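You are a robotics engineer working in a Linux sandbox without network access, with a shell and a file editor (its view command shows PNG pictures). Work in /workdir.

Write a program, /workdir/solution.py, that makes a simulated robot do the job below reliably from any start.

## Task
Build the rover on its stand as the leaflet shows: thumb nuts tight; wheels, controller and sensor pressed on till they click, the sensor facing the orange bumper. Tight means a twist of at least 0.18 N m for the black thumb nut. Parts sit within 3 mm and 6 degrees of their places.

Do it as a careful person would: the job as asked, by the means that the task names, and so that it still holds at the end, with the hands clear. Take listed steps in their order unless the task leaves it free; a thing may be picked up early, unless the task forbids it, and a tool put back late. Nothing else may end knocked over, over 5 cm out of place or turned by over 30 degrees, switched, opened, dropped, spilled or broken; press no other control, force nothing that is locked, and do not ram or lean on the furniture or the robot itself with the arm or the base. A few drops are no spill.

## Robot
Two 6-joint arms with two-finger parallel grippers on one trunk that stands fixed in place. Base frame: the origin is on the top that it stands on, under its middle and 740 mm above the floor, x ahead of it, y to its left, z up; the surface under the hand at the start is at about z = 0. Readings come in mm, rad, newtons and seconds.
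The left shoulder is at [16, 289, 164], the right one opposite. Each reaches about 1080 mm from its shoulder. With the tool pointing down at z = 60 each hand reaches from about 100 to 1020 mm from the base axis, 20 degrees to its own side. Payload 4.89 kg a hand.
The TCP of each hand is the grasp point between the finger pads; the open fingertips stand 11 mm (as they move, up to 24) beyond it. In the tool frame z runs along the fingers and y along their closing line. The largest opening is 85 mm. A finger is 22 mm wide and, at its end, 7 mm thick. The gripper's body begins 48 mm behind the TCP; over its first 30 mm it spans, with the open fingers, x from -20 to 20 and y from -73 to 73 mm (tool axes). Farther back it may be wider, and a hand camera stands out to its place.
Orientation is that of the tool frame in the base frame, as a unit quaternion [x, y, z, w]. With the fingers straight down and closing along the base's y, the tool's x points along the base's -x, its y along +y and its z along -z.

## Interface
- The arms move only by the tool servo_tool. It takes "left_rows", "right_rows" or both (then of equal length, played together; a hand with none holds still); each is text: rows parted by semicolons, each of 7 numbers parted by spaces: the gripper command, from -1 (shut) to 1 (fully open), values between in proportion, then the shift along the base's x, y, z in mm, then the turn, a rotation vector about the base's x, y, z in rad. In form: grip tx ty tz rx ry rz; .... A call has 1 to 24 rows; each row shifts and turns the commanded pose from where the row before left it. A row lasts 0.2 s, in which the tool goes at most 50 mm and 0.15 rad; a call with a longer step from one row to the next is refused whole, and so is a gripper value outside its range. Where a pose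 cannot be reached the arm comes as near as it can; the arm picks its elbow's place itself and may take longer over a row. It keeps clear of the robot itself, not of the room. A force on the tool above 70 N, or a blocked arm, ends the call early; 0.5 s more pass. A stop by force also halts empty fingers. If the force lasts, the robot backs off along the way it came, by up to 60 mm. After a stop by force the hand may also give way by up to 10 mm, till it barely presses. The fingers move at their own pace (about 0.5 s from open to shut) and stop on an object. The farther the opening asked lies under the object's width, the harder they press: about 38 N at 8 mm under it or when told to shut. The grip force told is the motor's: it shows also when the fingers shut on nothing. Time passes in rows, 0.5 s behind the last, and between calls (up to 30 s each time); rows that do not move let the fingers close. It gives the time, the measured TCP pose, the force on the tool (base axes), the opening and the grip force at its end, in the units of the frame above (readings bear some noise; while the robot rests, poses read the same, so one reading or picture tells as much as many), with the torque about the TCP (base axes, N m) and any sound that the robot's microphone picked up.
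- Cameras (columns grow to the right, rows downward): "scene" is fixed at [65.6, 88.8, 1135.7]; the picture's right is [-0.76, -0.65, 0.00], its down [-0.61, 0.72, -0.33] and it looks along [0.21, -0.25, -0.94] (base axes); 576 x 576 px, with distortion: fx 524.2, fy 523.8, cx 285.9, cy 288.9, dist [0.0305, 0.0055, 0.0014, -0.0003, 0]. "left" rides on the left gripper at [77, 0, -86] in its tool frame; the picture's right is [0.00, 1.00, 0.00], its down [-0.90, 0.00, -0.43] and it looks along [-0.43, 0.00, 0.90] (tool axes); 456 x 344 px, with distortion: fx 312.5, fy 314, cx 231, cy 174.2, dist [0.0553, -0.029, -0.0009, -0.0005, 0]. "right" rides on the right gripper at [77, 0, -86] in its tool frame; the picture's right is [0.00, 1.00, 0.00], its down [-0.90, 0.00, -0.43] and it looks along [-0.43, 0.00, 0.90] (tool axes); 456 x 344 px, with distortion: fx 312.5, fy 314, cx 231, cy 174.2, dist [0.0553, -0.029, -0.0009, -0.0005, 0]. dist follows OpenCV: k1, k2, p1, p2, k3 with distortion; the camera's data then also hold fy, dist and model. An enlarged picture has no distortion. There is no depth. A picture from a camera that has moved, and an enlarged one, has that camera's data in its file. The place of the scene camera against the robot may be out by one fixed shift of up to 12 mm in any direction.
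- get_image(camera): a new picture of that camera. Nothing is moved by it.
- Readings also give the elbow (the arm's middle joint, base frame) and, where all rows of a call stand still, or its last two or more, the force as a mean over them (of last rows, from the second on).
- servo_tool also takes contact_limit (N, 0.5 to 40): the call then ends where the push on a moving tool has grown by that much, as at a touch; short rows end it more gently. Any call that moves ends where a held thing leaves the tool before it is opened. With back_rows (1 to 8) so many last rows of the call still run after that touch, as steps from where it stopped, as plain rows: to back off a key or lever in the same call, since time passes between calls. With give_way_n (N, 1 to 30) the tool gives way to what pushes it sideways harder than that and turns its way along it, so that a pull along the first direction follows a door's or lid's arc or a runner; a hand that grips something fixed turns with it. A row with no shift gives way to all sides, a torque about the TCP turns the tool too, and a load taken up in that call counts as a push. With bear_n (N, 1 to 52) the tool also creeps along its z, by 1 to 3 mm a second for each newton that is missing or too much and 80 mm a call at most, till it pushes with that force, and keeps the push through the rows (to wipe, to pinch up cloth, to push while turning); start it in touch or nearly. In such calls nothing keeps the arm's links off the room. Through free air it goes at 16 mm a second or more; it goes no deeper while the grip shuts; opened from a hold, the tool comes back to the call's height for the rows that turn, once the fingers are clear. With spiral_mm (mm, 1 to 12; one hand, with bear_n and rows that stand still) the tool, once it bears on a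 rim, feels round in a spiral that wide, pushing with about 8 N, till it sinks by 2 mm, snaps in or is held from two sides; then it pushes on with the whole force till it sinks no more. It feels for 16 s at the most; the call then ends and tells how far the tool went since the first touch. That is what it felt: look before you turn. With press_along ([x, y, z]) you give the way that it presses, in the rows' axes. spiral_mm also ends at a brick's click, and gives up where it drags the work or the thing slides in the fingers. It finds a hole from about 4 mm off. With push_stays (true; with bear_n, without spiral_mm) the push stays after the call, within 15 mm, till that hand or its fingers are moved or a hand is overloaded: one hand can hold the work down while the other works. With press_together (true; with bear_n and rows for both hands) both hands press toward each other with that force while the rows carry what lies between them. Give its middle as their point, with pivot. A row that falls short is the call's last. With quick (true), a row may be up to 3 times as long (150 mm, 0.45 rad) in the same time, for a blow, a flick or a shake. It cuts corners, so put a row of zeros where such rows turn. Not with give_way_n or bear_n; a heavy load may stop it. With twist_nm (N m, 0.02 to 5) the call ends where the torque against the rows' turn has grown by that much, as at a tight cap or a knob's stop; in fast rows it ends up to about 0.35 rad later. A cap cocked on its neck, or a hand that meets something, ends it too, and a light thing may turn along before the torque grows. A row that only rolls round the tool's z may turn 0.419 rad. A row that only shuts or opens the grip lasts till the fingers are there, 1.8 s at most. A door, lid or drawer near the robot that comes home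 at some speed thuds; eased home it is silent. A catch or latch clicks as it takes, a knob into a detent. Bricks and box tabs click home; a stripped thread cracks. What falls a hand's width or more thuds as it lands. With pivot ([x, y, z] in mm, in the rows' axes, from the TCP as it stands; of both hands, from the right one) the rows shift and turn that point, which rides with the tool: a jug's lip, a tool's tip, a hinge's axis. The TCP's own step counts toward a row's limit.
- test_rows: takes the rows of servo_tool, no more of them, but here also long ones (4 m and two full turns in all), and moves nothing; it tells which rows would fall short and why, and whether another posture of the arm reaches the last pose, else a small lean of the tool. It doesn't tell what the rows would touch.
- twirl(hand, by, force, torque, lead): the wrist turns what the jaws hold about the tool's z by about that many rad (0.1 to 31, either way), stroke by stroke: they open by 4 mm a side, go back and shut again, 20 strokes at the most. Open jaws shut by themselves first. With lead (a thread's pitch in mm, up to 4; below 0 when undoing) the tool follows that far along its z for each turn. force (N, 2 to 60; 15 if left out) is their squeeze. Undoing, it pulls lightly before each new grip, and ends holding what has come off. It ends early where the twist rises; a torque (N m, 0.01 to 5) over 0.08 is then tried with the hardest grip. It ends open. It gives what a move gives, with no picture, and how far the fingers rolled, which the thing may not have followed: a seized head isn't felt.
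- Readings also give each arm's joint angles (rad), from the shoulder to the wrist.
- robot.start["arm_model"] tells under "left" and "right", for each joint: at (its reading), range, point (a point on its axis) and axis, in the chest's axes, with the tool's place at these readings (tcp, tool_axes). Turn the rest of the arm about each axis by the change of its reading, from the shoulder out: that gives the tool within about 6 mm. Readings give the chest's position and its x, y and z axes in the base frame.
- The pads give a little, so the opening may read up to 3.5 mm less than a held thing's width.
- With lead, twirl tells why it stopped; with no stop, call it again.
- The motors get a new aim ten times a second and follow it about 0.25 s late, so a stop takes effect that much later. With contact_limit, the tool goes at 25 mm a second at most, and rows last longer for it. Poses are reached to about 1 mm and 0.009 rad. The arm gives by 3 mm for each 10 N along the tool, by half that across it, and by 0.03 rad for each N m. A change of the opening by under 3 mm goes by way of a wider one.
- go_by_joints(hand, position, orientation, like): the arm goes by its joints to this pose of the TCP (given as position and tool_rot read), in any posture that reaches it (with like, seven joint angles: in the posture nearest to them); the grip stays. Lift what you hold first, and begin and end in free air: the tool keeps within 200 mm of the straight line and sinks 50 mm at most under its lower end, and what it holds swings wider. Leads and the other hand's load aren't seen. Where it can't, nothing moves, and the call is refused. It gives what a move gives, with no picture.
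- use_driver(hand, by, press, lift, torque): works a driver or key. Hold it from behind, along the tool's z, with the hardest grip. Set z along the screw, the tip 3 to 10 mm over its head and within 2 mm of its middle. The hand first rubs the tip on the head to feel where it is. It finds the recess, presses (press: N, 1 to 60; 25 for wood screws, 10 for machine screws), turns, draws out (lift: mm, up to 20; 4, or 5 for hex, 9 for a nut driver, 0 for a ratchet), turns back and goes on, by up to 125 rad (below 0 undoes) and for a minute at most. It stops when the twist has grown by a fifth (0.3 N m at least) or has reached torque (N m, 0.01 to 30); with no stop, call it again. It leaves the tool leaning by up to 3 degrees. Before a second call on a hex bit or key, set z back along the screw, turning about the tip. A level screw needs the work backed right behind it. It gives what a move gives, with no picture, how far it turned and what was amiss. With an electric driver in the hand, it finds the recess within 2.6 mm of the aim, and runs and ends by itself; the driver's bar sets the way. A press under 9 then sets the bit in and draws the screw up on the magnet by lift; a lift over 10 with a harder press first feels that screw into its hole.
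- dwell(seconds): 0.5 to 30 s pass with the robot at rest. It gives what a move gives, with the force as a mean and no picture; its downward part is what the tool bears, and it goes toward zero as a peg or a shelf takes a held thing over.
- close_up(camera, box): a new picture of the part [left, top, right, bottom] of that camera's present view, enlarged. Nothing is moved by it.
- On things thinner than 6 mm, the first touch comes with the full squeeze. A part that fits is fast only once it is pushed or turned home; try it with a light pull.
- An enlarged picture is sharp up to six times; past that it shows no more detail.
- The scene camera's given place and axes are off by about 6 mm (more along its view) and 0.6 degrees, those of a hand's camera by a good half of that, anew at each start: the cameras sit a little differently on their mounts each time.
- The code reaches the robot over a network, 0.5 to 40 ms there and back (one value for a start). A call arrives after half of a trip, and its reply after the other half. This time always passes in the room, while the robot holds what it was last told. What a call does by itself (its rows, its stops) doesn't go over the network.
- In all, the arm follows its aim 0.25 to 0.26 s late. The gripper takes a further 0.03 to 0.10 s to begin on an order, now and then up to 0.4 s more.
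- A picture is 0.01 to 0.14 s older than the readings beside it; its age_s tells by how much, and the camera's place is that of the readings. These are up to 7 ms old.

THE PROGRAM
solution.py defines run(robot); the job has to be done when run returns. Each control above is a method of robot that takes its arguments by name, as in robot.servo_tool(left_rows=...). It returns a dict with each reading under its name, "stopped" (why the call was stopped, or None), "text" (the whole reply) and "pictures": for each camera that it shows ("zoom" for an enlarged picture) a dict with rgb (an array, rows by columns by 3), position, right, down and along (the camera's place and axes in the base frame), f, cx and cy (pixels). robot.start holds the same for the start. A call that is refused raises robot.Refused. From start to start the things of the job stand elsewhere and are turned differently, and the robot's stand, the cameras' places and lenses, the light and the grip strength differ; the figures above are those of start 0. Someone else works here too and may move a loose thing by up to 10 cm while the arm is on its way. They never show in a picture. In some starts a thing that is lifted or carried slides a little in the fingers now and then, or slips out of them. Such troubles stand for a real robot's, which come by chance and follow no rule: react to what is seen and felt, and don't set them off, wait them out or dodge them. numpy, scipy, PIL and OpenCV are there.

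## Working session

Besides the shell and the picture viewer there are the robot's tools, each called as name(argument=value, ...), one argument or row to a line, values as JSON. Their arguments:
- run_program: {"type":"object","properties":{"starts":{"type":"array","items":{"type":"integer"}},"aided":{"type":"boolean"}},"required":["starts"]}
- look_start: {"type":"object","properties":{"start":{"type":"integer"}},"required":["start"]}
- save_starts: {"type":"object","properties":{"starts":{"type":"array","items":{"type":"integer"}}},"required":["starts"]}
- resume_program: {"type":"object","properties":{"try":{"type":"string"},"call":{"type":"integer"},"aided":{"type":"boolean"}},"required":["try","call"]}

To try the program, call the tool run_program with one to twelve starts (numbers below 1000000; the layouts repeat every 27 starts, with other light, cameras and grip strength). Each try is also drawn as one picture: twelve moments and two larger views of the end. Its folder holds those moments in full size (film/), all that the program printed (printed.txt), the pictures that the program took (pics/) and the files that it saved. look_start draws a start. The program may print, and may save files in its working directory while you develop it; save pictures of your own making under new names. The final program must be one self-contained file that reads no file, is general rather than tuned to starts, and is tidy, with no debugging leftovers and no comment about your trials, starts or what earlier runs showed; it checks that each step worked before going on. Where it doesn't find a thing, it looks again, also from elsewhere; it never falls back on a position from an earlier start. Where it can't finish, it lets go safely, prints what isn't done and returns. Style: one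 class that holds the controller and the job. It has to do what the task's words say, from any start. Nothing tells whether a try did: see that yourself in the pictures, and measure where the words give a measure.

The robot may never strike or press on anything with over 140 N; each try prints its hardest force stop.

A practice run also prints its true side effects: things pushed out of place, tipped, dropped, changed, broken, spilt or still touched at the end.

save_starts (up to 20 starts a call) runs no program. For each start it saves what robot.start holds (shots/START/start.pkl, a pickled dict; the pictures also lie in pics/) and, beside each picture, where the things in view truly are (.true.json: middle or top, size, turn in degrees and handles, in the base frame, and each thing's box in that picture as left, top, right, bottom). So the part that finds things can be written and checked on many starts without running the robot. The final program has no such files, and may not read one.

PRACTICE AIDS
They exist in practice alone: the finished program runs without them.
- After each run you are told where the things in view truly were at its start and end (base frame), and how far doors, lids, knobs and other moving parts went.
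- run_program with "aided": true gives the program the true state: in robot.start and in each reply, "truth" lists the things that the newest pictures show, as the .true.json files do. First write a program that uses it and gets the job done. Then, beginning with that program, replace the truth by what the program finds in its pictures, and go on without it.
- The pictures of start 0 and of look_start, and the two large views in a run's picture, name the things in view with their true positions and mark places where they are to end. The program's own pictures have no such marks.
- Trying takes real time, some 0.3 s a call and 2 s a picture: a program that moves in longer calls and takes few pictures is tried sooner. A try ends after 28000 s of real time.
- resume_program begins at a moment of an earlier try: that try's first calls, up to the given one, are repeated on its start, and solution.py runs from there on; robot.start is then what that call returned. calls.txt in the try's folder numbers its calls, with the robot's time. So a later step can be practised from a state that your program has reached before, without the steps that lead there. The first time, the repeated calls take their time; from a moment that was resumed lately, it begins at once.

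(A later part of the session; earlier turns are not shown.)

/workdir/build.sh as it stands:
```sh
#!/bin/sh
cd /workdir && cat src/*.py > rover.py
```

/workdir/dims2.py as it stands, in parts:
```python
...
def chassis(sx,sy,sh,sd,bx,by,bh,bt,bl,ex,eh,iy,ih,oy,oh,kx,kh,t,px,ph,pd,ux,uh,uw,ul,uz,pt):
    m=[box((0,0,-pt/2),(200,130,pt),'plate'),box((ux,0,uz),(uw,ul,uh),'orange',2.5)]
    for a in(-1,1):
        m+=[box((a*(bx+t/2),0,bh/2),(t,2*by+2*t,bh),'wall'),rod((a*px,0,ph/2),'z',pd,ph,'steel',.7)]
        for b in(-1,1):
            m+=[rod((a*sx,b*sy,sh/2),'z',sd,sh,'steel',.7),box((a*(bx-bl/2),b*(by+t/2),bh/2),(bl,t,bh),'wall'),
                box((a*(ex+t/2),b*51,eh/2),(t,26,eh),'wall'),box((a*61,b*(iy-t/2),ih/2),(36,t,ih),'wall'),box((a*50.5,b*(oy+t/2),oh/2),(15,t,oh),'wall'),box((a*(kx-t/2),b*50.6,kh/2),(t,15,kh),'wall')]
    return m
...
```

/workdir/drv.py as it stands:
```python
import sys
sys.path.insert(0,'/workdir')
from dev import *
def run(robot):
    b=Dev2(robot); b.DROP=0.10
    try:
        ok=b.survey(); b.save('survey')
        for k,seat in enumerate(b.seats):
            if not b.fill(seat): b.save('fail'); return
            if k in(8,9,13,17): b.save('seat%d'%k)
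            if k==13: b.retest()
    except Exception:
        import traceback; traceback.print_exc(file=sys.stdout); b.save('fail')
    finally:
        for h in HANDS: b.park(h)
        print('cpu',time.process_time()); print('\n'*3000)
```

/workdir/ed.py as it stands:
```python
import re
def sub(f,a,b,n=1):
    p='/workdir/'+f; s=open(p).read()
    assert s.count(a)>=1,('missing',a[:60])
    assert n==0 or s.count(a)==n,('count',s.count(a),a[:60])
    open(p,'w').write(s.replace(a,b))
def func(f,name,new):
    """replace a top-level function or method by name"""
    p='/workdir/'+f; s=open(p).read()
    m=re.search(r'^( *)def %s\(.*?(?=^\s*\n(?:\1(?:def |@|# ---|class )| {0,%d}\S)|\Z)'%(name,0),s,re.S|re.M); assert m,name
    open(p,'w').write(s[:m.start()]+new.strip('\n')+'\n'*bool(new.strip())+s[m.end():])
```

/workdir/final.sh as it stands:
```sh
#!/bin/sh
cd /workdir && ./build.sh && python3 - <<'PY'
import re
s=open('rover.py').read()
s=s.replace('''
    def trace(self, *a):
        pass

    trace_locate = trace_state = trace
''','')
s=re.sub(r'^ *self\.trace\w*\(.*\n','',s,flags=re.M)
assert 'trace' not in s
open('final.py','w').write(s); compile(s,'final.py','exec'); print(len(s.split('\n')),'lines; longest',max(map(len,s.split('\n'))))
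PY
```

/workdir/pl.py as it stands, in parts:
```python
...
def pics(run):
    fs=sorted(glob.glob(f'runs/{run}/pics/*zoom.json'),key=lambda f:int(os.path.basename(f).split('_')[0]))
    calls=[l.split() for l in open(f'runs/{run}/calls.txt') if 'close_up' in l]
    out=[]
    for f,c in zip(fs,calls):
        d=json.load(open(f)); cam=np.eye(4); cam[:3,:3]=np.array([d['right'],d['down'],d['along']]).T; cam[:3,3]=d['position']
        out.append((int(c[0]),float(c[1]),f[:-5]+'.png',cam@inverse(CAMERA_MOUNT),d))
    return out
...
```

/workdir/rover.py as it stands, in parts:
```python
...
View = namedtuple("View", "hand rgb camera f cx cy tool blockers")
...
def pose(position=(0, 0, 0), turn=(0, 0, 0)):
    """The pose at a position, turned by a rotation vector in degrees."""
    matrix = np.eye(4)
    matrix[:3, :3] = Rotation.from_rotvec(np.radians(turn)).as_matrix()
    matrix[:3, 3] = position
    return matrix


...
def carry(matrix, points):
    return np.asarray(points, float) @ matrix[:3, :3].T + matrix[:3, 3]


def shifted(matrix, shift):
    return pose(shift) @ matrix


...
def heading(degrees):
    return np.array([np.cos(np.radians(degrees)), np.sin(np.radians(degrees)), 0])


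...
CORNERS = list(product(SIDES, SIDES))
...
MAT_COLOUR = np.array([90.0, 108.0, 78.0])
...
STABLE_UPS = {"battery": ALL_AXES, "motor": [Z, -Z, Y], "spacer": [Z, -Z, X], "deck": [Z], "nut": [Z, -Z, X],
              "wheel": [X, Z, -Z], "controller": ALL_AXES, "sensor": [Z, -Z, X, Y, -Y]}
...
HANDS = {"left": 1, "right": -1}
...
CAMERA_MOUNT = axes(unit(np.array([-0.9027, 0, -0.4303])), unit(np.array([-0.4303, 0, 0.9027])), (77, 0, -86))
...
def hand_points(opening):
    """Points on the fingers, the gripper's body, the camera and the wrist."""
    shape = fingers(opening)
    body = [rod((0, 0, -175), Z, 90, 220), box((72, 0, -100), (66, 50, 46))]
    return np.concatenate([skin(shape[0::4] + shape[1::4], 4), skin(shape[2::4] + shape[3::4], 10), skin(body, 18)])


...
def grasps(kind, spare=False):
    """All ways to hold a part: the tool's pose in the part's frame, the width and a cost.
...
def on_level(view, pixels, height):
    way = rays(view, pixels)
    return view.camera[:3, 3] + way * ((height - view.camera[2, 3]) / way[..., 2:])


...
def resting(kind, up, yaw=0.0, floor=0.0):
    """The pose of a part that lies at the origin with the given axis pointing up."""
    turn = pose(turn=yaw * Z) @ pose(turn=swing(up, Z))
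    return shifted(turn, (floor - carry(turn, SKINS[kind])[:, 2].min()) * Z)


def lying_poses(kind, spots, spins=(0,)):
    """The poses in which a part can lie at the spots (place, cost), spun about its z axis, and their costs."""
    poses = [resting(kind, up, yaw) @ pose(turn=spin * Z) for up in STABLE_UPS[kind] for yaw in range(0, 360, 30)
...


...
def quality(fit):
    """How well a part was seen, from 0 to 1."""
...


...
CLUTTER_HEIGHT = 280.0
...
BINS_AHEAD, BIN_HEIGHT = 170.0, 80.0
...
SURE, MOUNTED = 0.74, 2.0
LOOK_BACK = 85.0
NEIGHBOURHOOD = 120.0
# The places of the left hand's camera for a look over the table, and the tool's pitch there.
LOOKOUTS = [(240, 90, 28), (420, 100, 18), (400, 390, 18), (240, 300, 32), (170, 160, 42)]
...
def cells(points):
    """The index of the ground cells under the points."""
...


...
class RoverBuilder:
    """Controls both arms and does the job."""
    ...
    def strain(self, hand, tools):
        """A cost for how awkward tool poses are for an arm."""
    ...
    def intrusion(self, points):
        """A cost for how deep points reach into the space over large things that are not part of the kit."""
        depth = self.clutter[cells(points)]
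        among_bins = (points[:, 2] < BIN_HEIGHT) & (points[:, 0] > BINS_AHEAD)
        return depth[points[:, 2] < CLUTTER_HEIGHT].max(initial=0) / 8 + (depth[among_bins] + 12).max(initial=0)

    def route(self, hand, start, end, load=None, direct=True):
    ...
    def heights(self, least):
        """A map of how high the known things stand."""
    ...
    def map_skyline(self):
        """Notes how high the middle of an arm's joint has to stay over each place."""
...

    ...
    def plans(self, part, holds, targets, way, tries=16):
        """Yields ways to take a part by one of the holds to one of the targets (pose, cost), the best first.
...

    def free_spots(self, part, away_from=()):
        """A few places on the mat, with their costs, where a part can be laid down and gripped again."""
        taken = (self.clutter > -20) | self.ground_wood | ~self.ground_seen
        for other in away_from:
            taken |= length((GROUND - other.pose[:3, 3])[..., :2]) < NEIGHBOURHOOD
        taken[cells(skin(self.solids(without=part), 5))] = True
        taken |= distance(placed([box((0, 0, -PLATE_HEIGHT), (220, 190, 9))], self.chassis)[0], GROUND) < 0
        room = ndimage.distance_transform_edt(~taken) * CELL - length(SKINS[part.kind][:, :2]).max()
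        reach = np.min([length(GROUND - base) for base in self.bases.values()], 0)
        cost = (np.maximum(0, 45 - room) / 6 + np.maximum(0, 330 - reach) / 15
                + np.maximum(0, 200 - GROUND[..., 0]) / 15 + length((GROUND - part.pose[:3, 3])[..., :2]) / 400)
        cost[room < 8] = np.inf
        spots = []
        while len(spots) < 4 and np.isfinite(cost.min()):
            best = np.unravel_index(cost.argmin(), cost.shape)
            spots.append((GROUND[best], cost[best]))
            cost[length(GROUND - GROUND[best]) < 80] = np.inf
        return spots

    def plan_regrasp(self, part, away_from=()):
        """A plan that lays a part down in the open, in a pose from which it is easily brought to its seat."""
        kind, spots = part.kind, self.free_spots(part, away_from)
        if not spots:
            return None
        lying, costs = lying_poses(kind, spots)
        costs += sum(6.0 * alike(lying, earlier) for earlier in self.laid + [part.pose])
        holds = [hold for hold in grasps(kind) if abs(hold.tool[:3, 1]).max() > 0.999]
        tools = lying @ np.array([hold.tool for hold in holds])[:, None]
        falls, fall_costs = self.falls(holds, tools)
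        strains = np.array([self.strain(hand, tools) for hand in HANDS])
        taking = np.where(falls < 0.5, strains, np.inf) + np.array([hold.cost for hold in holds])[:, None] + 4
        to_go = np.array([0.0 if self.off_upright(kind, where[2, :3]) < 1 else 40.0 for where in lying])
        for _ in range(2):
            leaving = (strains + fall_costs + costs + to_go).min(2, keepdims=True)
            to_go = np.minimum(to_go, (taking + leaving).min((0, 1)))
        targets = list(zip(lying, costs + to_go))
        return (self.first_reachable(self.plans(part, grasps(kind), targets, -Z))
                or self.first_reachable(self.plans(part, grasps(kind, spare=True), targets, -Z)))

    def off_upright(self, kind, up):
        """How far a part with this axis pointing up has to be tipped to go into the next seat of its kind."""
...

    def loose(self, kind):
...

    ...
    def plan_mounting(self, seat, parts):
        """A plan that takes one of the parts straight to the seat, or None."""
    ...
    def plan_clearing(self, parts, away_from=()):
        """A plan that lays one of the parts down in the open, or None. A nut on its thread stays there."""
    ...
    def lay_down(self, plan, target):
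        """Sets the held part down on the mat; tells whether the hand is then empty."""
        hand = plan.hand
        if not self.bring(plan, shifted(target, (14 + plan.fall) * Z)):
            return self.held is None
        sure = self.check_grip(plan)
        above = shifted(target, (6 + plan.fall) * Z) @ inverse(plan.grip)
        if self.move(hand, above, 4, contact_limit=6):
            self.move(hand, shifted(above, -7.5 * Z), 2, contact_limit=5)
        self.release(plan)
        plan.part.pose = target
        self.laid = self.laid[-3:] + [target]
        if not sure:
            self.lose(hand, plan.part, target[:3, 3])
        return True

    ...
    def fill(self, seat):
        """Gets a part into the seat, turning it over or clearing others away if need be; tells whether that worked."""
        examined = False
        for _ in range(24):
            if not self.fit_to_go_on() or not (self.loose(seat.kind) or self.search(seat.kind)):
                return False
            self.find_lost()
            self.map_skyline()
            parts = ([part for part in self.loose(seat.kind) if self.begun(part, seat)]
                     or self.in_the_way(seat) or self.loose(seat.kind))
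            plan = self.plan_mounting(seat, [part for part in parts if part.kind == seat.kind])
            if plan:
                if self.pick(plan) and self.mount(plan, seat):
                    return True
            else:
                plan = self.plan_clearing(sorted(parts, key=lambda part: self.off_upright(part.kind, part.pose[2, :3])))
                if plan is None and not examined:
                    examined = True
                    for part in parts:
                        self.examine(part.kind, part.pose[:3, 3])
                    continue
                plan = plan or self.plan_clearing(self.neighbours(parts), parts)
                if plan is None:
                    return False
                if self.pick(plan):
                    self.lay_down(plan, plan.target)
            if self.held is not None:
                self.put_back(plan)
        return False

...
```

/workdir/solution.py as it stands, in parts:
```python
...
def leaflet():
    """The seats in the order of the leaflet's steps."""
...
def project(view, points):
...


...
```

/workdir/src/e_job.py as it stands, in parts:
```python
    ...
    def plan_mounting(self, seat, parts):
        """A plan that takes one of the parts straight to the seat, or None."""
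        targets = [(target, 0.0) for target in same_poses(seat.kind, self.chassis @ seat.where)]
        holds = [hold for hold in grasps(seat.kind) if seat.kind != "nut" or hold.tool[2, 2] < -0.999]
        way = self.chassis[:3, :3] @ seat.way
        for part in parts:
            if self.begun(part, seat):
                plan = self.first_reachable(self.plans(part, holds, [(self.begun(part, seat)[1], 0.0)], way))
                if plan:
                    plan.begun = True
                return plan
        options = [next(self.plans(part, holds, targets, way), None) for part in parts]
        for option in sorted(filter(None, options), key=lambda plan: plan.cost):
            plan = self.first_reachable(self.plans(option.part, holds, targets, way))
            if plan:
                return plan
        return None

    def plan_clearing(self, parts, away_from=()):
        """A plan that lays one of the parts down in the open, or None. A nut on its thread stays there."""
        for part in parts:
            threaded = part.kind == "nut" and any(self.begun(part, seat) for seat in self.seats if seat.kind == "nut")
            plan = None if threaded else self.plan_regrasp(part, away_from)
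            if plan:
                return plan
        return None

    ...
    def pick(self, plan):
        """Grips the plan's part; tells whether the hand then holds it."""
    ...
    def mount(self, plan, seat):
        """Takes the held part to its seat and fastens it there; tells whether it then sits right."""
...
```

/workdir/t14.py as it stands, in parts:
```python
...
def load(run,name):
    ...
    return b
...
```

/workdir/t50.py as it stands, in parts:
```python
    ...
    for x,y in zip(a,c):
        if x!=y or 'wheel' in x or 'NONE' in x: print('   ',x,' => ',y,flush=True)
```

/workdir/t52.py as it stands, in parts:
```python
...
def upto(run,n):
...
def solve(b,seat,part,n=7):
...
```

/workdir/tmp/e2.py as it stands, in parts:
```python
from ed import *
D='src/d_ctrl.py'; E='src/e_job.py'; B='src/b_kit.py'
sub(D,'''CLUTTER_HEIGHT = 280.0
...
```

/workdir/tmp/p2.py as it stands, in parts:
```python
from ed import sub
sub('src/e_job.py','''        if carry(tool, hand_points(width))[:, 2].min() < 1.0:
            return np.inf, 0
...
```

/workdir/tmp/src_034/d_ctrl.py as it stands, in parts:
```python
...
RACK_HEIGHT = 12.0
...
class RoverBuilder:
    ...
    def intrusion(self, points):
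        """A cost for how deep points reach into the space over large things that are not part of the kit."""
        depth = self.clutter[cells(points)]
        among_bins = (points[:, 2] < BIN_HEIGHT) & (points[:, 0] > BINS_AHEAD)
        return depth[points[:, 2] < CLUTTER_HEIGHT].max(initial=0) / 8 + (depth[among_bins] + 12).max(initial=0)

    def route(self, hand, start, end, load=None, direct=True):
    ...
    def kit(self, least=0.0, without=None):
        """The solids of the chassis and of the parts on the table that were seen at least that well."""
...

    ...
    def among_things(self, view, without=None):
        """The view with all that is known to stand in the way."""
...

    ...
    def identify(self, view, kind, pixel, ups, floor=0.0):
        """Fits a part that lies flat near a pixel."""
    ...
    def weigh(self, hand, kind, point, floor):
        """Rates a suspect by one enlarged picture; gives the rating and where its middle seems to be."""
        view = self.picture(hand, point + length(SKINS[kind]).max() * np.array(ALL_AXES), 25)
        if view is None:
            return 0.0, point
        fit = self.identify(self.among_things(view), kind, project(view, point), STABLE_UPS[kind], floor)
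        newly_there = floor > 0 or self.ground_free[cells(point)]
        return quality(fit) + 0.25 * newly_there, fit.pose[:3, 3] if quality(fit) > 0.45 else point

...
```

```bash
cd /workdir && cat > t54.py <<'E'
from t52 import *
tiles=[]
for run,pos in (('025_start117',(350,-130,0)),('033_start23',(330,-230,0)),('033_start115',(330,120,0)),('033_start17',(400,-200,0))):
    b=upto(run,13); part=b.loose('nut')[0]; kind='nut'; part.pose=shifted(resting('nut',-Z),pos)
    lying,costs=lying_poses(kind,b.free_spots(part)); m=np.where(lying[:,2,:3]@X>.99)[0]
    img=np.dstack([np.clip(b.heights(0)*2,0,255)]*3).astype(np.uint8); img[b.clutter>0]=(60,60,160)
    p=next(b.plans(part,grasps(kind),list(zip(lying[m],costs[m])),-Z),None)
    for tool,col in ((part.pose@p.hold,(0,255,0)),(p.target@p.hold,(255,200,0))):
        pts=carry(tool,hand_points(40)); sw=np.r_[pts,pts-85*tool[:3,2]]; img[cells(sw)]=col
        ins=sw[b.clutter[cells(sw)]>0]
        print(run,p.hand,round(p.cost,1),'strain',b.strain(p.hand,tool).round(1),'intr',round(b.intrusion(pts),1),round(b.intrusion(sw),1),'lowest over clutter',ins[ins[:,2].argmin()].round() if len(ins) else None)
    tiles.append(cv2.resize(img.transpose(1,0,2)[::-1,::-1],None,fx=2,fy=2,interpolation=0))
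    print(solve(b,b.seats[13],part))
cv2.imwrite('tmp/f.png',np.vstack([np.hstack(tiles[:2]),np.hstack(tiles[2:])]))
E
python3 t54.py
```

```text
025_start117 right 23.9 strain 1.8 intr 11.5 16.3 lowest over clutter [ 508. -139.  113.]
025_start117 right 23.9 strain 2.0 intr 0.0 0.0 lowest over clutter None
OK  | r 19.1 [ 350. -130.] up [ 0.  0. -1.] | r 16.1 [ 350. -130.] up [1. 0. 0.] | r 8.4 [ 420. -170.] up [0. 0. 1.]Traceback (most recent call last):
  File "/workdir/t54.py", line 8, in <module>
    for tool,col in ((part.pose@p.hold,(0,255,0)),(p.target@p.hold,(255,200,0))):
                                ^^^^^^
AttributeError: 'NoneType' object has no attribute 'hold'
```

View /workdir/tmp/f.png

```text
The path /workdir/tmp/f.png does not exist. Please provide a valid path.
```

```bash
cd /workdir && cp rover.py tmp/rover_a.py && cat > tmp/p3.py <<'E'
from ed import sub
sub('src/d_ctrl.py','''        among_bins = (points[:, 2] < BIN_HEIGHT) & (points[:, 0] > BINS_AHEAD)
        return depth[points[:, 2] < CLUTTER_HEIGHT].max(initial=0) / 8 + (depth[among_bins] + 12).max(initial=0)
''','''        among_bins = (points[..., 2] < BIN_HEIGHT) & (points[..., 0] > BINS_AHEAD)
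        return (depth.max(-1, initial=0, where=points[..., 2] < CLUTTER_HEIGHT) / 8
                + (depth + 12).max(-1, initial=0, where=among_bins))
''')
sub('src/e_job.py','''    def free_spots(self, part, away_from=()):
        """A few places''','''    def free_spots(self, part, away_from=(), count=4):
        """A few places''')
sub('src/e_job.py','''        while len(spots) < 4 and np.isfinite(cost.min()):''','''        while len(spots) < count and np.isfinite(cost.min()):''')
sub('src/e_job.py','''        kind, spots = part.kind, self.free_spots(part, away_from)
        if not spots:
''','''        kind, tipped = part.kind, self.off_upright(part.kind, part.pose[2, :3]) > 45
        spots = self.free_spots(part, away_from, 8 if tipped else 4)
        if not spots:
''')
sub('src/e_job.py','''        strains = np.array([self.strain(hand, tools) for hand in HANDS])
''','''        wrists = tools[..., None, :3, 3] + WRIST_SWEEP @ tools[..., :3, :3].swapaxes(-1, -2)
        strains = np.array([self.strain(hand, tools) for hand in HANDS]) + self.intrusion(wrists)
''')
sub('src/e_job.py','''        targets = list(zip(lying, costs + to_go))
''','''        repeats = sum(lying[:, 2, :3] @ earlier[2, :3] > 0.9 for earlier in self.laid)
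        targets = list(zip(lying, costs + to_go + 5.0 * repeats * (to_go > 0)))
''')
sub('src/d_ctrl.py','''NEIGHBOURHOOD = 120.0
''','''# A few points of the space that the wrist passes through as the hand comes in from there.
WRIST_SWEEP = np.array([(32.0 * a, 32.0 * b, -back) for a, b in CORNERS for back in (200, 285, 285 + LOOK_BACK)])
NEIGHBOURHOOD = 120.0
''')
sub('src/d_ctrl.py','''LOOK_BACK = 85.0
''','''# How far behind a grip the hand stops for a last look at the part.
LOOK_BACK = 85.0
''')
sub('src/e_job.py','''        self.laid = self.laid[-3:] + [target]
''','''        self.laid.append(target)
''')
sub('src/e_job.py','''        examined = False
        for _ in range(24):''','''        examined, self.laid = False, []
        for _ in range(24):''')
E
PYTHONPATH=. python3 tmp/p3.py && ./build.sh && cat > t55.py <<'E'
from t14 import *
import sys, importlib.util, resource
sp=importlib.util.spec_from_file_location('old','tmp/rover_a.py'); old=importlib.util.module_from_spec(sp); sp.loader.exec_module(old)
use_old=sys.argv[1]=='old'; rng=np.random.default_rng(int(sys.argv[2]))
N={'battery':0,'motor':3,'spacer':7,'nut':12,'wheel':16,'controller':18,'sensor':19}
cases=[('nut',-Z),('nut',-Z),('nut',X),('controller',-Z),('sensor',-Z),('battery',-Z),('wheel',-Z),('spacer',X)]
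runs=['033_start22','033_start23','033_start17','033_start115','031_start118','031_start120','031_start43']
for rep in range(int(sys.argv[3])):
  for kind,up in cases:
    run=runs[rng.integers(len(runs))]; b=load(run,'survey'); b.log=lambda *a:None; n=N[kind]
    if use_old: b.plan_regrasp=old.RoverBuilder.plan_regrasp.__get__(b)
    for seat in b.seats[:n]:
        p=b.loose(seat.kind)[0]; p.seat,p.quality,seat.part=seat,MOUNTED,p
    part=b.loose(kind)[0]; part.pose=pose(b.chassis[:3,3]*(1,1,0)+190*heading(rng.uniform(0,360)))
    part.pose=shifted(resting(kind,up,rng.uniform(0,360)),b.free_spots(part)[0][0]); b.map_skyline(); b.laid=[]
    t=time.time(); txt='%s %s %s at %s'%(run,kind,up+0,part.pose[:2,3]); res='LOOP'
    for _ in range(7):
        p=b.plan_mounting(b.seats[n],[part])
        if p: res='OK'; txt+=' | mount %.1f'%p.cost; break
        p=b.plan_clearing([part])
        if p is None: res='NONE'; break
        it=[b.intrusion(np.r_[q,q-85*T[:3,2]]) for T in (part.pose@p.hold,p.target@p.hold) for q in [carry(T,hand_points(40))]]
        txt+=' | %s %.0f i%.0f/%.0f %s %s'%(p.hand[0],p.cost,*it,p.target[:2,3].round().astype(int),p.target[2,:3].round().astype(int)); part.pose=p.target; b.laid=(b.laid[-3:] if use_old else b.laid)+[p.target]; b.map_skyline()
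    print(res,'%.0fs'%(time.time()-t),txt,flush=True)
print('MB',resource.getrusage(0).ru_maxrss/1000)
E
(timeout 560 python3 t55.py old 1 3 > tmp/a.txt 2>&1 & timeout 560 python3 t55.py new 1 3 > tmp/b.txt 2>&1; wait); cut -c1-260 tmp/a.txt; echo; cut -c1-260 tmp/b.txt
```

```text
OK 10s 033_start115 nut [ 0.  0. -1.] at [ 475. -105.] | r 19 i0/0 [ 475 -105] [ 0  0 -1] | r 19 i0/0 [ 470 -185] [ 0  0 -1] | r 19 i0/0 [ 400 -225] [ 0  0 -1] | r 19 i0/0 [ 400 -225] [ 0  0 -1] | r 17 i0/0 [ 400 -225] [1 0 0] | r 5 i0/0 [ 320 -215] [0 0 1] | 
OK 8s 033_start115 nut [ 0.  0. -1.] at [ 475. -110.] | r 19 i0/0 [ 475 -110] [ 0  0 -1] | r 19 i0/0 [ 470 -190] [ 0  0 -1] | r 19 i0/0 [ 400 -230] [ 0  0 -1] | r 19 i0/0 [ 400 -230] [ 0  0 -1] | r 17 i0/0 [ 400 -230] [1 0 0] | r 5 i0/0 [ 470 -270] [0 0 1] | m
OK 1s 031_start43 nut [1. 0. 0.] at [ 340. -115.] | r 4 i0/0 [ 340 -115] [0 0 1] | mount 0.0
OK 6s 033_start17 controller [ 0.  0. -1.] at [ 330. -225.] | r 13 i0/0 [ 330 -225] [0 1 0] | r 9 i0/0 [ 330 -225] [0 1 0] | r 7 i0/0 [ 330 -225] [0 0 1] | mount 1.0
OK 4s 031_start43 sensor [ 0.  0. -1.] at [ 230. -115.] | r 17 i0/0 [ 230 -115] [ 0  0 -1] | r 13 i0/0 [ 230 -115] [0 1 0] | mount 4.6
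OK 3s 031_start120 battery [ 0.  0. -1.] at [ 540. -440.] | r 16 i0/1 [ 540 -440] [1 0 0] | mount 36.3
OK 12s 033_start22 wheel [ 0.  0. -1.] at [435. 110.] | r 6 i0/0 [355 115] [1 0 0] | mount 1.2
OK 3s 033_start115 spacer [1. 0. 0.] at [355. 135.] | mount 6.5
OK 3s 033_start22 nut [ 0.  0. -1.] at [265. 135.] | r 18 i0/0 [265 135] [1 0 0] | l 5 i0/0 [265 135] [0 0 1] | mount 0.1
OK 7s 031_start120 nut [ 0.  0. -1.] at [485. -15.] | l 19 i0/0 [485 -15] [ 0  0 -1] | l 19 i0/0 [485 -15] [ 0  0 -1] | l 16 i0/0 [ 405 -105] [1 0 0] | l 9 i0/0 [ 405 -105] [1 0 0] | r 6 i1/0 [ 405 -105] [0 0 1] | mount 0.0
OK 6s 033_start22 nut [1. 0. 0.] at [200. 100.] | r 9 i0/0 [200 100] [1 0 0] | r 9 i0/0 [280 100] [1 0 0] | r 9 i0/0 [280 100] [1 0 0] | r 9 i0/0 [280 100] [1 0 0] | r 5 i0/0 [280 100] [0 0 1] | mount 0.0
OK 4s 031_start120 controller [ 0.  0. -1.] at [455. 210.] | l 14 i0/0 [325 220] [-1  0  0] | l 9 i0/0 [325 220] [-1  0  0] | mount 7.0
OK 4s 033_start17 sensor [ 0.  0. -1.] at [395. 105.] | l 13 i0/0 [395 105] [0 1 0] | r 8 i0/0 [395 105] [0 1 0] | mount 50.3
OK 2s 033_start115 battery [ 0.  0. -1.] at [375. 140.] | l 13 i0/0 [375 140] [1 0 0] | mount 5.7
OK 6s 031_start120 wheel [ 0.  0. -1.] at [460. 195.] | l 6 i0/0 [340 215] [1 0 0] | mount 1.5
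OK 1s 031_start43 spacer [1. 0. 0.] at [200. -95.] | mount 8.0
OK 4s 033_start115 nut [ 0.  0. -1.] at [ 415. -200.] | r 17 i0/0 [ 415 -200] [1 0 0] | r 9 i0/0 [ 415 -200] [1 0 0] | r 5 i0/0 [ 415 -200] [0 0 1] | mount 0.0
LOOP 9s 031_start118 nut [ 0.  0. -1.] at [260. 125.] | l 16 i0/0 [260 125] [1 0 0] | r 9 i0/0 [260 125] [1 0 0] | r 9 i0/0 [355 105] [1 0 0] | r 8 i0/0 [355 105] [1 0 0] | r 9 i0/0 [435 105] [1 0 0] | r 9 i0/0 [435 105] [1 0 0] | r 9 i0/0 [435 105] [1 0 0]
OK 2s 031_start118 nut [1. 0. 0.] at [200. 105.] | r 8 i0/0 [200 105] [1 0 0] | r 5 i0/0 [200 105] [0 0 1] | mount 0.0
OK 2s 033_start115 controller [ 0.  0. -1.] at [415. 125.] | l 14 i0/0 [415 125] [-1  0  0] | mount 7.2
OK 2s 033_start22 sensor [ 0.  0. -1.] at [ 345. -235.] | r 13 i1/0 [ 345 -235] [0 1 0] | mount 4.1
OK 4s 031_start118 battery [ 0.  0. -1.] at [ 610. -365.] | r 15 i1/0 [ 430 -235] [ 0 -1  0] | r 7 i0/0 [ 430 -235] [0 0 1] | mount 0.3
OK 6s 033_start115 wheel [ 0.  0. -1.] at [ 415. -215.] | r 5 i0/0 [ 415 -215] [1 0 0] | mount 1.4
OK 1s 033_start22 spacer [1. 0. 0.] at [ 450. -185.] | mount 6.1
MB 402.176

OK 7s 033_start115 nut [ 0.  0. -1.] at [ 475. -105.] | r 19 i0/0 [ 475 -105] [ 0  0 -1] | r 23 i7/0 [ 395 -280] [1 0 0] | r 5 i0/0 [ 475 -280] [0 0 1] | mount 0.0
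OK 7s 033_start115 nut [ 0.  0. -1.] at [ 475. -110.] | r 19 i0/0 [ 470 -190] [ 0  0 -1] | r 18 i2/0 [ 400 -230] [1 0 0] | r 5 i1/0 [ 400 -230] [0 0 1] | mount 0.0
OK 2s 031_start43 nut [1. 0. 0.] at [ 340. -115.] | r 4 i0/0 [ 340 -115] [0 0 1] | mount 0.0
OK 11s 033_start17 controller [ 0.  0. -1.] at [ 330. -225.] | r 13 i0/0 [ 330 -225] [0 1 0] | r 14 i0/0 [ 410 -225] [0 1 0] | r 5 i1/0 [ 410 -225] [0 0 1] | mount 1.1
OK 6s 031_start43 sensor [ 0.  0. -1.] at [ 230. -115.] | r 17 i0/0 [ 230 -115] [ 0  0 -1] | r 13 i0/0 [ 230 -115] [0 1 0] | mount 4.6
OK 4s 031_start120 battery [ 0.  0. -1.] at [ 540. -440.] | r 16 i0/0 [ 470 -155] [1 0 0] | mount 5.6
OK 12s 033_start22 wheel [ 0.  0. -1.] at [435. 110.] | r 6 i0/0 [355 115] [1 0 0] | mount 1.2
OK 3s 033_start115 spacer [1. 0. 0.] at [355. 135.] | mount 6.5
OK 5s 033_start22 nut [ 0.  0. -1.] at [265. 135.] | r 18 i0/0 [265 135] [1 0 0] | l 5 i0/0 [265 135] [0 0 1] | mount 0.1
OK 9s 031_start120 nut [ 0.  0. -1.] at [485. -15.] | l 19 i0/0 [485 -15] [ 0  0 -1] | l 17 i2/0 [ 405 -105] [1 0 0] | l 14 i0/0 [ 405 -105] [1 0 0] | r 5 i0/0 [ 405 -105] [0 0 1] | mount 0.0
OK 4s 033_start22 nut [1. 0. 0.] at [200. 100.] | r 9 i0/0 [200 100] [1 0 0] | r 9 i0/0 [200 100] [0 0 1] | mount 0.0
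OK 8s 031_start120 controller [ 0.  0. -1.] at [455. 210.] | l 14 i0/0 [325 220] [-1  0  0] | l 14 i0/0 [325 220] [-1  0  0] | mount 7.0
OK 9s 033_start17 sensor [ 0.  0. -1.] at [395. 105.] | l 13 i0/0 [395 105] [0 1 0] | r 13 i0/0 [395 105] [0 1 0] | l 7 i0/0 [395 105] [0 0 1] | mount 0.5
OK 4s 033_start115 battery [ 0.  0. -1.] at [375. 140.] | l 13 i0/0 [375 140] [1 0 0] | mount 5.6
OK 8s 031_start120 wheel [ 0.  0. -1.] at [460. 195.] | l 6 i0/0 [340 215] [1 0 0] | mount 1.5
OK 1s 031_start43 spacer [1. 0. 0.] at [200. -95.] | mount 8.0
OK 7s 033_start115 nut [ 0.  0. -1.] at [ 415. -200.] | r 17 i0/0 [ 415 -200] [1 0 0] | r 14 i0/0 [ 415 -200] [1 0 0] | r 5 i0/0 [ 415 -200] [0 0 1] | mount 0.0
OK 5s 031_start118 nut [ 0.  0. -1.] at [260. 125.] | l 17 i0/0 [260 125] [1 0 0] | r 9 i0/0 [465  75] [0 0 1] | mount 0.0
OK 4s 031_start118 nut [1. 0. 0.] at [200. 105.] | r 8 i0/0 [200 105] [1 0 0] | r 5 i0/0 [200 105] [0 0 1] | mount 0.0
OK 4s 033_start115 controller [ 0.  0. -1.] at [415. 125.] | l 14 i0/0 [415 125] [-1  0  0] | mount 7.2
OK 3s 033_start22 sensor [ 0.  0. -1.] at [ 345. -235.] | r 13 i1/0 [ 345 -235] [0 1 0] | mount 4.1
OK 7s 031_start118 battery [ 0.  0. -1.] at [ 610. -365.] | r 15 i1/1 [ 430 -235] [ 0 -1  0] | r 7 i0/0 [ 430 -235] [0 0 1] | mount 0.3
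OK 8s 033_start115 wheel [ 0.  0. -1.] at [ 415. -215.] | r 5 i0/0 [ 415 -215] [1 0 0] | mount 1.4
OK 1s 033_start22 spacer [1. 0. 0.] at [ 450. -185.] | mount 6.1
MB 723.372
```

```bash
cd /workdir && cat > tmp/p4.py <<'E'
from ed import sub
sub('src/e_job.py','''        wrists = tools[..., None, :3, 3] + WRIST_SWEEP @ tools[..., :3, :3].swapaxes(-1, -2)
        strains = np.array([self.strain(hand, tools) for hand in HANDS]) + self.intrusion(wrists)
''','''        strains = np.array([self.strain(hand, tools) for hand in HANDS])
        strains += reduce(np.maximum, (self.intrusion(tools[..., None, :3, :] @ (*point, 1)) for point in WRIST_SWEEP))
''')
sub('src/d_ctrl.py','''WRIST_SWEEP = np.array([(32.0 * a, 32.0 * b, -back) for a, b in CORNERS for back in (200, 285, 285 + LOOK_BACK)])''','''WRIST_SWEEP = [(32 * a, 32 * b, -back) for a, b in CORNERS for back in (200, 285, 285 + LOOK_BACK)]''')
sub('src/e_job.py','8 if tipped else 4','6 if tipped else 4')
sub('src/d_ctrl.py','''NEIGHBOURHOOD = 120.0
''','''NEIGHBOURHOOD = 120.0
# The cost of a plan above which a way round is looked for.
AWKWARD = 22.0
''')
sub('src/e_job.py','''    def plan_clearing(self, parts, away_from=()):''','''    def plan_detour(self, plan):
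        """For a very awkward plan, a much easier one that first lays the part down in the open; else None."""
        if plan is None or plan.begun or plan.cost < AWKWARD + 4 * len(self.laid):
            return None
        detour = self.plan_regrasp(plan.part)
        return detour if detour and detour.cost < plan.cost - 10 else None

    def plan_clearing(self, parts, away_from=()):''')
sub('src/e_job.py','''            if plan:
                if self.pick(plan) and self.mount(plan, seat):
                    return True
            else:
                plan = self.plan_clearing(sorted(parts, key=lambda part: self.off_upright(part.kind, part.pose[2, :3])))
''','''            detour = self.plan_detour(plan)
            if plan and not detour:
                if self.pick(plan) and self.mount(plan, seat):
                    return True
            else:
                parts.sort(key=lambda part: self.off_upright(part.kind, part.pose[2, :3]))
                plan = detour or self.plan_clearing(parts)
''')
E
PYTHONPATH=. python3 tmp/p4.py && ./build.sh && cat > t56.py <<'E'
from t14 import *
from pl import pics
from PIL import Image
b=load('033_start17','survey')
P=pics('036_start260'); f0=min(p[4]['f'] for p in P)
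for n,t,f,tool,d in P:
    if 1431<t<1460 and d['f']>f0*1.1 and d['position'][2]>250:
        rgb=np.asarray(Image.open(f).convert('RGB'),np.float32); r,g,bl=rgb.reshape(-1,3).T; mat=(g>1.04*r)&(g<1.6*r)&(g>1.06*bl)&(g>40)
        if mat.mean()<.2: continue
        rgb*=MAT_COLOUR/np.median(rgb.reshape(-1,3)[mat],0)*0.75
        v=View('right',rgb,tool@CAMERA_MOUNT,d['f'],d['cx']-.5,d['cy']-.5,tool,[]); px=np.array(rgb.shape[1::-1])/2
        print(n,t,on_level(v,px,20).round(),[(fl,round(quality(b.identify(v,'wheel',px,STABLE_UPS['wheel'],fl)),2)) for fl in (0,6,8,12)])
E
python3 t56.py; grep -h 'weigh wheel \[ *\(1[6-9][0-9]\|20[0-9]\)\. -3' runs/033*/printed.txt; (timeout 500 python3 t55.py new 1 3 > tmp/a.txt 2>&1 & timeout 500 python3 t55.py new 2 4 > tmp/b.txt 2>&1; wait); cut -c1-230 tmp/a.txt tmp/b.txt
```

```text
966 1431.6 [ 179. -366.   20.] [(0, np.float64(0.56)), (6, np.float64(0.87)), (8, np.float64(0.87)), (12, np.float64(0.82))]
968 1432.0 [  94. -227.   20.] [(0, np.float64(0.06)), (6, 0.0), (8, 0.0), (12, 0.0)]
970 1432.3 [ 306. -495.   20.] [(0, 0.0), (6, 0.0), (8, 0.0), (12, 0.0)]
1004 1458.3 [ 144. -216.   20.] [(0, 0.0), (6, 0.0), (8, 0.0), (12, 0.0)]
[112]   weigh wheel [ 186. -382.   28.] 0 0.22
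[120]   weigh wheel [ 183. -372.   28.] 0 0.40
[1416]   weigh wheel [ 183. -365.   28.] 0 0.82
[112]   weigh wheel [ 196. -305.   28.] 0 0.52
[120]   weigh wheel [ 196. -311.   28.] 0 0.47
[120]   weigh wheel [ 205. -364.   28.] 0 0.58
[123]   weigh wheel [ 190. -394.   28.] 0 0.00
[232]   weigh wheel [ 197. -303.   28.] 0 0.49
[240]   weigh wheel [ 197. -310.   28.] 0 0.47
[114]   weigh wheel [ 198. -304.   28.] 0 0.55
[122]   weigh wheel [ 197. -309.   28.] 0 0.42
[122]   weigh wheel [ 205. -364.   28.] 0 0.52
[222]   weigh wheel [ 206. -366.   28.] 0 0.68
[230]   weigh wheel [ 206. -365.   28.] 0 0.62
OK 7s 033_start115 nut [ 0.  0. -1.] at [ 475. -105.] | r 19 i0/0 [ 475 -105] [ 0  0 -1] | r 23 i7/0 [ 395 -280] [1 0 0] | r 5 i0/0 [ 475 -280] [0 0 1] | mount 0.0
OK 6s 033_start115 nut [ 0.  0. -1.] at [ 475. -110.] | r 19 i0/0 [ 470 -190] [ 0  0 -1] | r 18 i2/0 [ 400 -230] [1 0 0] | r 5 i1/0 [ 400 -230] [0 0 1] | mount 0.0
OK 2s 031_start43 nut [1. 0. 0.] at [ 340. -115.] | r 4 i0/0 [ 340 -115] [0 0 1] | mount 0.0
OK 9s 033_start17 controller [ 0.  0. -1.] at [ 330. -225.] | r 13 i0/0 [ 330 -225] [0 1 0] | r 14 i0/0 [ 410 -225] [0 1 0] | r 5 i1/0 [ 410 -225] [0 0 1] | mount 1.1
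OK 5s 031_start43 sensor [ 0.  0. -1.] at [ 230. -115.] | r 17 i0/0 [ 230 -115] [ 0  0 -1] | r 13 i0/0 [ 230 -115] [0 1 0] | mount 4.6
OK 3s 031_start120 battery [ 0.  0. -1.] at [ 540. -440.] | r 16 i0/0 [ 470 -155] [1 0 0] | mount 5.6
OK 10s 033_start22 wheel [ 0.  0. -1.] at [435. 110.] | r 6 i0/0 [355 115] [1 0 0] | mount 1.2
OK 2s 033_start115 spacer [1. 0. 0.] at [355. 135.] | mount 6.5
OK 4s 033_start22 nut [ 0.  0. -1.] at [265. 135.] | r 18 i0/0 [265 135] [1 0 0] | l 5 i0/0 [265 135] [0 0 1] | mount 0.1
OK 7s 031_start120 nut [ 0.  0. -1.] at [485. -15.] | l 19 i0/0 [485 -15] [ 0  0 -1] | l 17 i2/0 [ 405 -105] [1 0 0] | l 14 i0/0 [ 405 -105] [1 0 0] | r 5 i0/0 [ 405 -105] [0 0 1] | mount 0.0
OK 3s 033_start22 nut [1. 0. 0.] at [200. 100.] | r 9 i0/0 [200 100] [1 0 0] | r 9 i0/0 [200 100] [0 0 1] | mount 0.0
OK 6s 031_start120 controller [ 0.  0. -1.] at [455. 210.] | l 14 i0/0 [325 220] [-1  0  0] | l 14 i0/0 [325 220] [-1  0  0] | mount 7.0
OK 7s 033_start17 sensor [ 0.  0. -1.] at [395. 105.] | l 13 i0/0 [395 105] [0 1 0] | r 13 i0/0 [395 105] [0 1 0] | l 7 i0/0 [395 105] [0 0 1] | mount 0.5
OK 3s 033_start115 battery [ 0.  0. -1.] at [375. 140.] | l 13 i0/0 [375 140] [1 0 0] | mount 5.7
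OK 7s 031_start120 wheel [ 0.  0. -1.] at [460. 195.] | l 6 i0/0 [340 215] [1 0 0] | mount 1.5
OK 1s 031_start43 spacer [1. 0. 0.] at [200. -95.] | mount 8.0
OK 5s 033_start115 nut [ 0.  0. -1.] at [ 415. -200.] | r 17 i0/0 [ 415 -200] [1 0 0] | r 14 i0/0 [ 415 -200] [1 0 0] | r 5 i0/0 [ 415 -200] [0 0 1] | mount 0.0
OK 4s 031_start118 nut [ 0.  0. -1.] at [260. 125.] | l 17 i0/0 [260 125] [1 0 0] | r 9 i0/0 [465  75] [0 0 1] | mount 0.0
OK 3s 031_start118 nut [1. 0. 0.] at [200. 105.] | r 8 i0/0 [200 105] [1 0 0] | r 5 i0/0 [200 105] [0 0 1] | mount 0.0
OK 3s 033_start115 controller [ 0.  0. -1.] at [415. 125.] | l 14 i0/0 [415 125] [-1  0  0] | mount 7.2
OK 3s 033_start22 sensor [ 0.  0. -1.] at [ 345. -235.] | r 13 i1/0 [ 345 -235] [0 1 0] | mount 4.1
OK 6s 031_start118 battery [ 0.  0. -1.] at [ 610. -365.] | r 15 i1/1 [ 430 -235] [ 0 -1  0] | r 7 i0/0 [ 430 -235] [0 0 1] | mount 0.3
OK 7s 033_start115 wheel [ 0.  0. -1.] at [ 415. -215.] | r 5 i0/0 [ 415 -215] [1 0 0] | mount 1.4
OK 1s 033_start22 spacer [1. 0. 0.] at [ 450. -185.] | mount 6.1
MB 518.228
OK 10s 031_start120 nut [ 0.  0. -1.] at [310. 200.] | l 19 i0/0 [310 200] [ 0  0 -1] | l 15 i0/0 [310 200] [1 0 0] | l 14 i0/0 [310 200] [1 0 0] | l 19 i0/0 [310 200] [1 0 0] | l 5 i0/0 [390 200] [0 0 1] | mount 0.0
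OK 6s 033_start23 nut [ 0.  0. -1.] at [460.  60.] | r 19 i0/0 [460  60] [ 0  0 -1] | r 20 i0/0 [ 465 -100] [1 0 0] | r 18 i11/0 [ 465 -180] [0 0 1] | mount 0.0
OK 2s 031_start120 nut [1. 0. 0.] at [370. 215.] | l 5 i0/0 [450 215] [0 0 1] | mount 0.0
OK 6s 031_start120 controller [ 0.  0. -1.] at [325. 220.] | l 14 i0/0 [325 220] [-1  0  0] | l 14 i0/0 [325 220] [-1  0  0] | mount 7.0
OK 10s 033_start17 sensor [ 0.  0. -1.] at [385. 110.] | l 13 i0/0 [385 110] [0 1 0] | r 13 i0/0 [385 110] [0 1 0] | l 14 i0/0 [385 110] [1 0 0] | l 5 i0/0 [385 110] [0 0 1] | mount 0.2
OK 3s 033_start115 battery [ 0.  0. -1.] at [375. 140.] | l 13 i0/0 [375 140] [1 0 0] | mount 5.7
OK 10s 033_start23 wheel [ 0.  0. -1.] at [ 480. -110.] | r 6 i0/0 [ 480 -110] [1 0 0] | mount 1.5
OK 2s 031_start118 spacer [1. 0. 0.] at [200. 100.] | mount 6.1
OK 9s 033_start17 nut [ 0.  0. -1.] at [200. 100.] | r 19 i0/0 [200 100] [ 0  0 -1] | r 24 i0/0 [200 100] [ 0  0 -1] | r 17 i0/0 [ 315 -205] [1 0 0] | r 14 i0/0 [ 315 -205] [1 0 0] | r 5 i0/0 [ 315 -205] [0 0 1] | mount 0.0
OK 6s 033_start17 nut [ 0.  0. -1.] at [ 315. -210.] | r 20 i0/0 [ 315 -210] [ 0  0 -1] | r 15 i0/0 [ 315 -210] [1 0 0] | r 11 i0/0 [ 315 -210] [0 0 1] | mount 0.0
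OK 3s 031_start43 nut [1. 0. 0.] at [ 200. -100.] | r 9 i0/0 [ 200 -100] [1 0 0] | r 5 i0/0 [ 200 -100] [0 0 1] | mount 0.0
OK 6s 031_start43 controller [ 0.  0. -1.] at [425. 195.] | l 13 i0/0 [425 195] [ 0 -1  0] | l 6 i0/0 [425 195] [0 0 1] | mount 1.4
OK 5s 031_start43 sensor [ 0.  0. -1.] at [410. -90.] | r 14 i0/0 [ 340 -130] [1 0 0] | r 6 i0/0 [ 340 -130] [0 0 1] | mount 0.5
OK 3s 033_start23 battery [ 0.  0. -1.] at [ 435. -230.] | r 14 i0/0 [ 435 -230] [1 0 0] | mount 7.1
OK 14s 033_start115 wheel [ 0.  0. -1.] at [ 320. -215.] | r 10 i0/0 [ 320 -215] [ 0  0 -1] | r 7 i0/0 [ 445 -285] [1 0 0] | mount 1.4
OK 1s 033_start17 spacer [1. 0. 0.] at [ 360. -205.] | mount 6.1
OK 4s 033_start115 nut [ 0.  0. -1.] at [ 310. -200.] | r 15 i0/0 [ 360 -275] [1 0 0] | r 5 i0/0 [ 360 -275] [0 0 1] | mount 0.0
OK 7s 031_start43 nut [ 0.  0. -1.] at [ 200. -100.] | r 19 i0/0 [ 200 -100] [ 0  0 -1] | r 16 i0/0 [ 200 -100] [1 0 0] | r 14 i0/0 [ 200 -100] [1 0 0] | r 5 i0/0 [ 200 -100] [0 0 1] | mount 0.0
OK 5s 031_start118 nut [1. 0. 0.] at [200. 105.] | r 9 i0/0 [200 105] [1 0 0] | r 14 i0/0 [200 105] [1 0 0] | r 6 i0/0 [360 105] [0 0 1] | mount 0.0
OK 3s 033_start17 controller [ 0.  0. -1.] at [410. 140.] | l 13 i0/0 [410 140] [-1  0  0] | mount 6.2
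OK 3s 033_start115 sensor [ 0.  0. -1.] at [200. 120.] | l 13 i0/0 [200 120] [ 0 -1  0] | mount 4.4
OK 6s 031_start118 battery [ 0.  0. -1.] at [ 610. -365.] | r 15 i0/1 [ 430 -235] [ 0 -1  0] | r 7 i0/0 [ 430 -235] [0 0 1] | mount 0.3
OK 8s 031_start118 wheel [ 0.  0. -1.] at [ 320. -215.] | r 6 i0/0 [ 320 -215] [1 0 0] | mount 1.3
OK 1s 031_start43 spacer [1. 0. 0.] at [310. 200.] | mount 6.6
OK 4s 031_start43 nut [ 0.  0. -1.] at [330. 225.] | l 17 i0/0 [370 295] [1 0 0] | l 5 i0/0 [370 215] [0 0 1] | mount 0.3
OK 8s 033_start23 nut [ 0.  0. -1.] at [450.  80.] | r 19 i0/0 [450  80] [ 0  0 -1] | r 18 i0/0 [465 -75] [1 0 0] | r 20 i3/0 [465 -75] [1 0 0] | r 11 i0/0 [465   5] [0 0 1] | mount 0.0
OK 3s 031_start120 nut [1. 0. 0.] at [465. 160.] | l 9 i0/0 [465 160] [1 0 0] | l 12 i0/0 [465 160] [0 0 1] | mount 0.0
OK 6s 031_start120 controller [ 0.  0. -1.] at [ 210. -125.] | r 15 i0/0 [ 395 -125] [ 0 -1  0] | l 13 i0/0 [ 225 -125] [-1  0  0] | mount 7.1
OK 3s 031_start118 sensor [ 0.  0. -1.] at [ 480. -165.] | r 12 i0/0 [ 480 -165] [0 1 0] | mount 4.7
OK 3s 033_start115 battery [ 0.  0. -1.] at [375. 140.] | l 13 i0/0 [375 140] [1 0 0] | mount 5.7
OK 7s 033_start23 wheel [ 0.  0. -1.] at [ 480. -110.] | r 7 i0/0 [ 480 -110] [1 0 0] | mount 1.5
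OK 1s 033_start115 spacer [1. 0. 0.] at [ 305. -195.] | mount 9.7
MB 518.492
```

```bash
cd /workdir && cat > tmp/p5.py <<'E'
from ed import sub
sub('src/d_ctrl.py','''        among_bins = (points[..., 2] < BIN_HEIGHT) & (points[..., 0] > BINS_AHEAD)
''','''        low = (points[..., 2] < np.clip(2 * depth, BIN_HEIGHT, CLUTTER_HEIGHT)) & (points[..., 0] > BINS_AHEAD)
''')
sub('src/d_ctrl.py','where=among_bins))','where=low))')
sub('src/d_ctrl.py','''        """A cost for how deep points reach into the space over large things that are not part of the kit."""
''','''        """A cost for how deep points reach into the space over large things that are not part of the kit.

        It is steep for points that are low enough to meet a bin or the sloping leaflet.
        """
''')
sub('src/d_ctrl.py','''        fit = self.identify(self.among_things(view), kind, project(view, point), STABLE_UPS[kind], floor)
''','''        fit = max((self.identify(self.among_things(view), kind, project(view, point), STABLE_UPS[kind], level)
                   for level in ([floor, RACK_HEIGHT] if kind == "wheel" else [floor])), key=quality)
''')
E
PYTHONPATH=. python3 tmp/p5.py && ./final.sh && sed -i "s/if x!=y or 'wheel' in x or 'NONE' in x: print/if x!=y or 'NONE' in y: print/; s/    if use_old: b.crowding=.*/&; b.intrusion=old.RoverBuilder.intrusion.__get__(b); b.plan_regrasp=old.RoverBuilder.plan_regrasp.__get__(b)/" t50.py && (timeout 500 python3 t55.py new 2 2 > tmp/a.txt 2>&1 & timeout 500 python3 t50.py 033_start23 031_start120 031_start43 > tmp/b.txt 2>&1; wait); cut -c1-230 tmp/a.txt tmp/b.txt; grep -v retest drv.py | sed 's/b.DROP=0.10/b.DROP=0.06/' > solution.py
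```

```text
2064 lines; longest 120
OK 10s 031_start120 nut [ 0.  0. -1.] at [310. 200.] | l 19 i0/0 [310 200] [ 0  0 -1] | l 15 i0/0 [310 200] [1 0 0] | l 14 i0/0 [310 200] [1 0 0] | l 19 i0/0 [310 200] [1 0 0] | l 5 i0/0 [390 200] [0 0 1] | mount 0.0
OK 6s 033_start23 nut [ 0.  0. -1.] at [460.  60.] | r 19 i0/0 [460  60] [ 0  0 -1] | r 20 i0/0 [ 465 -100] [1 0 0] | r 18 i11/0 [ 465 -180] [0 0 1] | mount 0.0
OK 2s 031_start120 nut [1. 0. 0.] at [370. 215.] | l 5 i0/0 [450 215] [0 0 1] | mount 0.0
OK 6s 031_start120 controller [ 0.  0. -1.] at [325. 220.] | l 14 i0/0 [325 220] [-1  0  0] | l 14 i0/0 [325 220] [-1  0  0] | mount 7.0
OK 9s 033_start17 sensor [ 0.  0. -1.] at [385. 110.] | l 13 i0/0 [385 110] [0 1 0] | r 13 i0/0 [385 110] [0 1 0] | l 14 i0/0 [385 110] [1 0 0] | l 5 i0/0 [385 110] [0 0 1] | mount 0.2
OK 3s 033_start115 battery [ 0.  0. -1.] at [375. 140.] | l 13 i0/0 [375 140] [1 0 0] | mount 5.7
OK 9s 033_start23 wheel [ 0.  0. -1.] at [ 480. -110.] | r 6 i0/0 [ 480 -110] [1 0 0] | mount 1.5
OK 2s 031_start118 spacer [1. 0. 0.] at [200. 100.] | mount 6.1
OK 8s 033_start17 nut [ 0.  0. -1.] at [200. 100.] | r 19 i0/0 [200 100] [ 0  0 -1] | r 24 i0/0 [200 100] [ 0  0 -1] | r 17 i0/0 [ 315 -205] [1 0 0] | r 14 i0/0 [ 315 -205] [1 0 0] | r 5 i0/0 [ 315 -205] [0 0 1] | mount 0.0
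OK 5s 033_start17 nut [ 0.  0. -1.] at [ 315. -210.] | r 20 i0/0 [ 315 -210] [ 0  0 -1] | r 15 i0/0 [ 315 -210] [1 0 0] | r 11 i0/0 [ 315 -210] [0 0 1] | mount 0.0
OK 3s 031_start43 nut [1. 0. 0.] at [ 200. -100.] | r 9 i0/0 [ 200 -100] [1 0 0] | r 5 i0/0 [ 200 -100] [0 0 1] | mount 0.0
OK 6s 031_start43 controller [ 0.  0. -1.] at [425. 195.] | l 13 i0/0 [425 195] [ 0 -1  0] | l 6 i0/0 [425 195] [0 0 1] | mount 1.4
OK 5s 031_start43 sensor [ 0.  0. -1.] at [410. -90.] | r 14 i0/0 [ 340 -130] [1 0 0] | r 6 i0/0 [ 340 -130] [0 0 1] | mount 0.5
OK 3s 033_start23 battery [ 0.  0. -1.] at [ 435. -230.] | r 14 i0/0 [ 435 -230] [1 0 0] | mount 7.1
OK 14s 033_start115 wheel [ 0.  0. -1.] at [ 320. -215.] | r 10 i0/0 [ 320 -215] [ 0  0 -1] | r 7 i0/0 [ 445 -285] [1 0 0] | mount 1.4
OK 1s 033_start17 spacer [1. 0. 0.] at [ 360. -205.] | mount 6.1
MB 518.032
033_start23 20 20 61s
031_start120 20 20 51s
031_start43 20 20 86s
```

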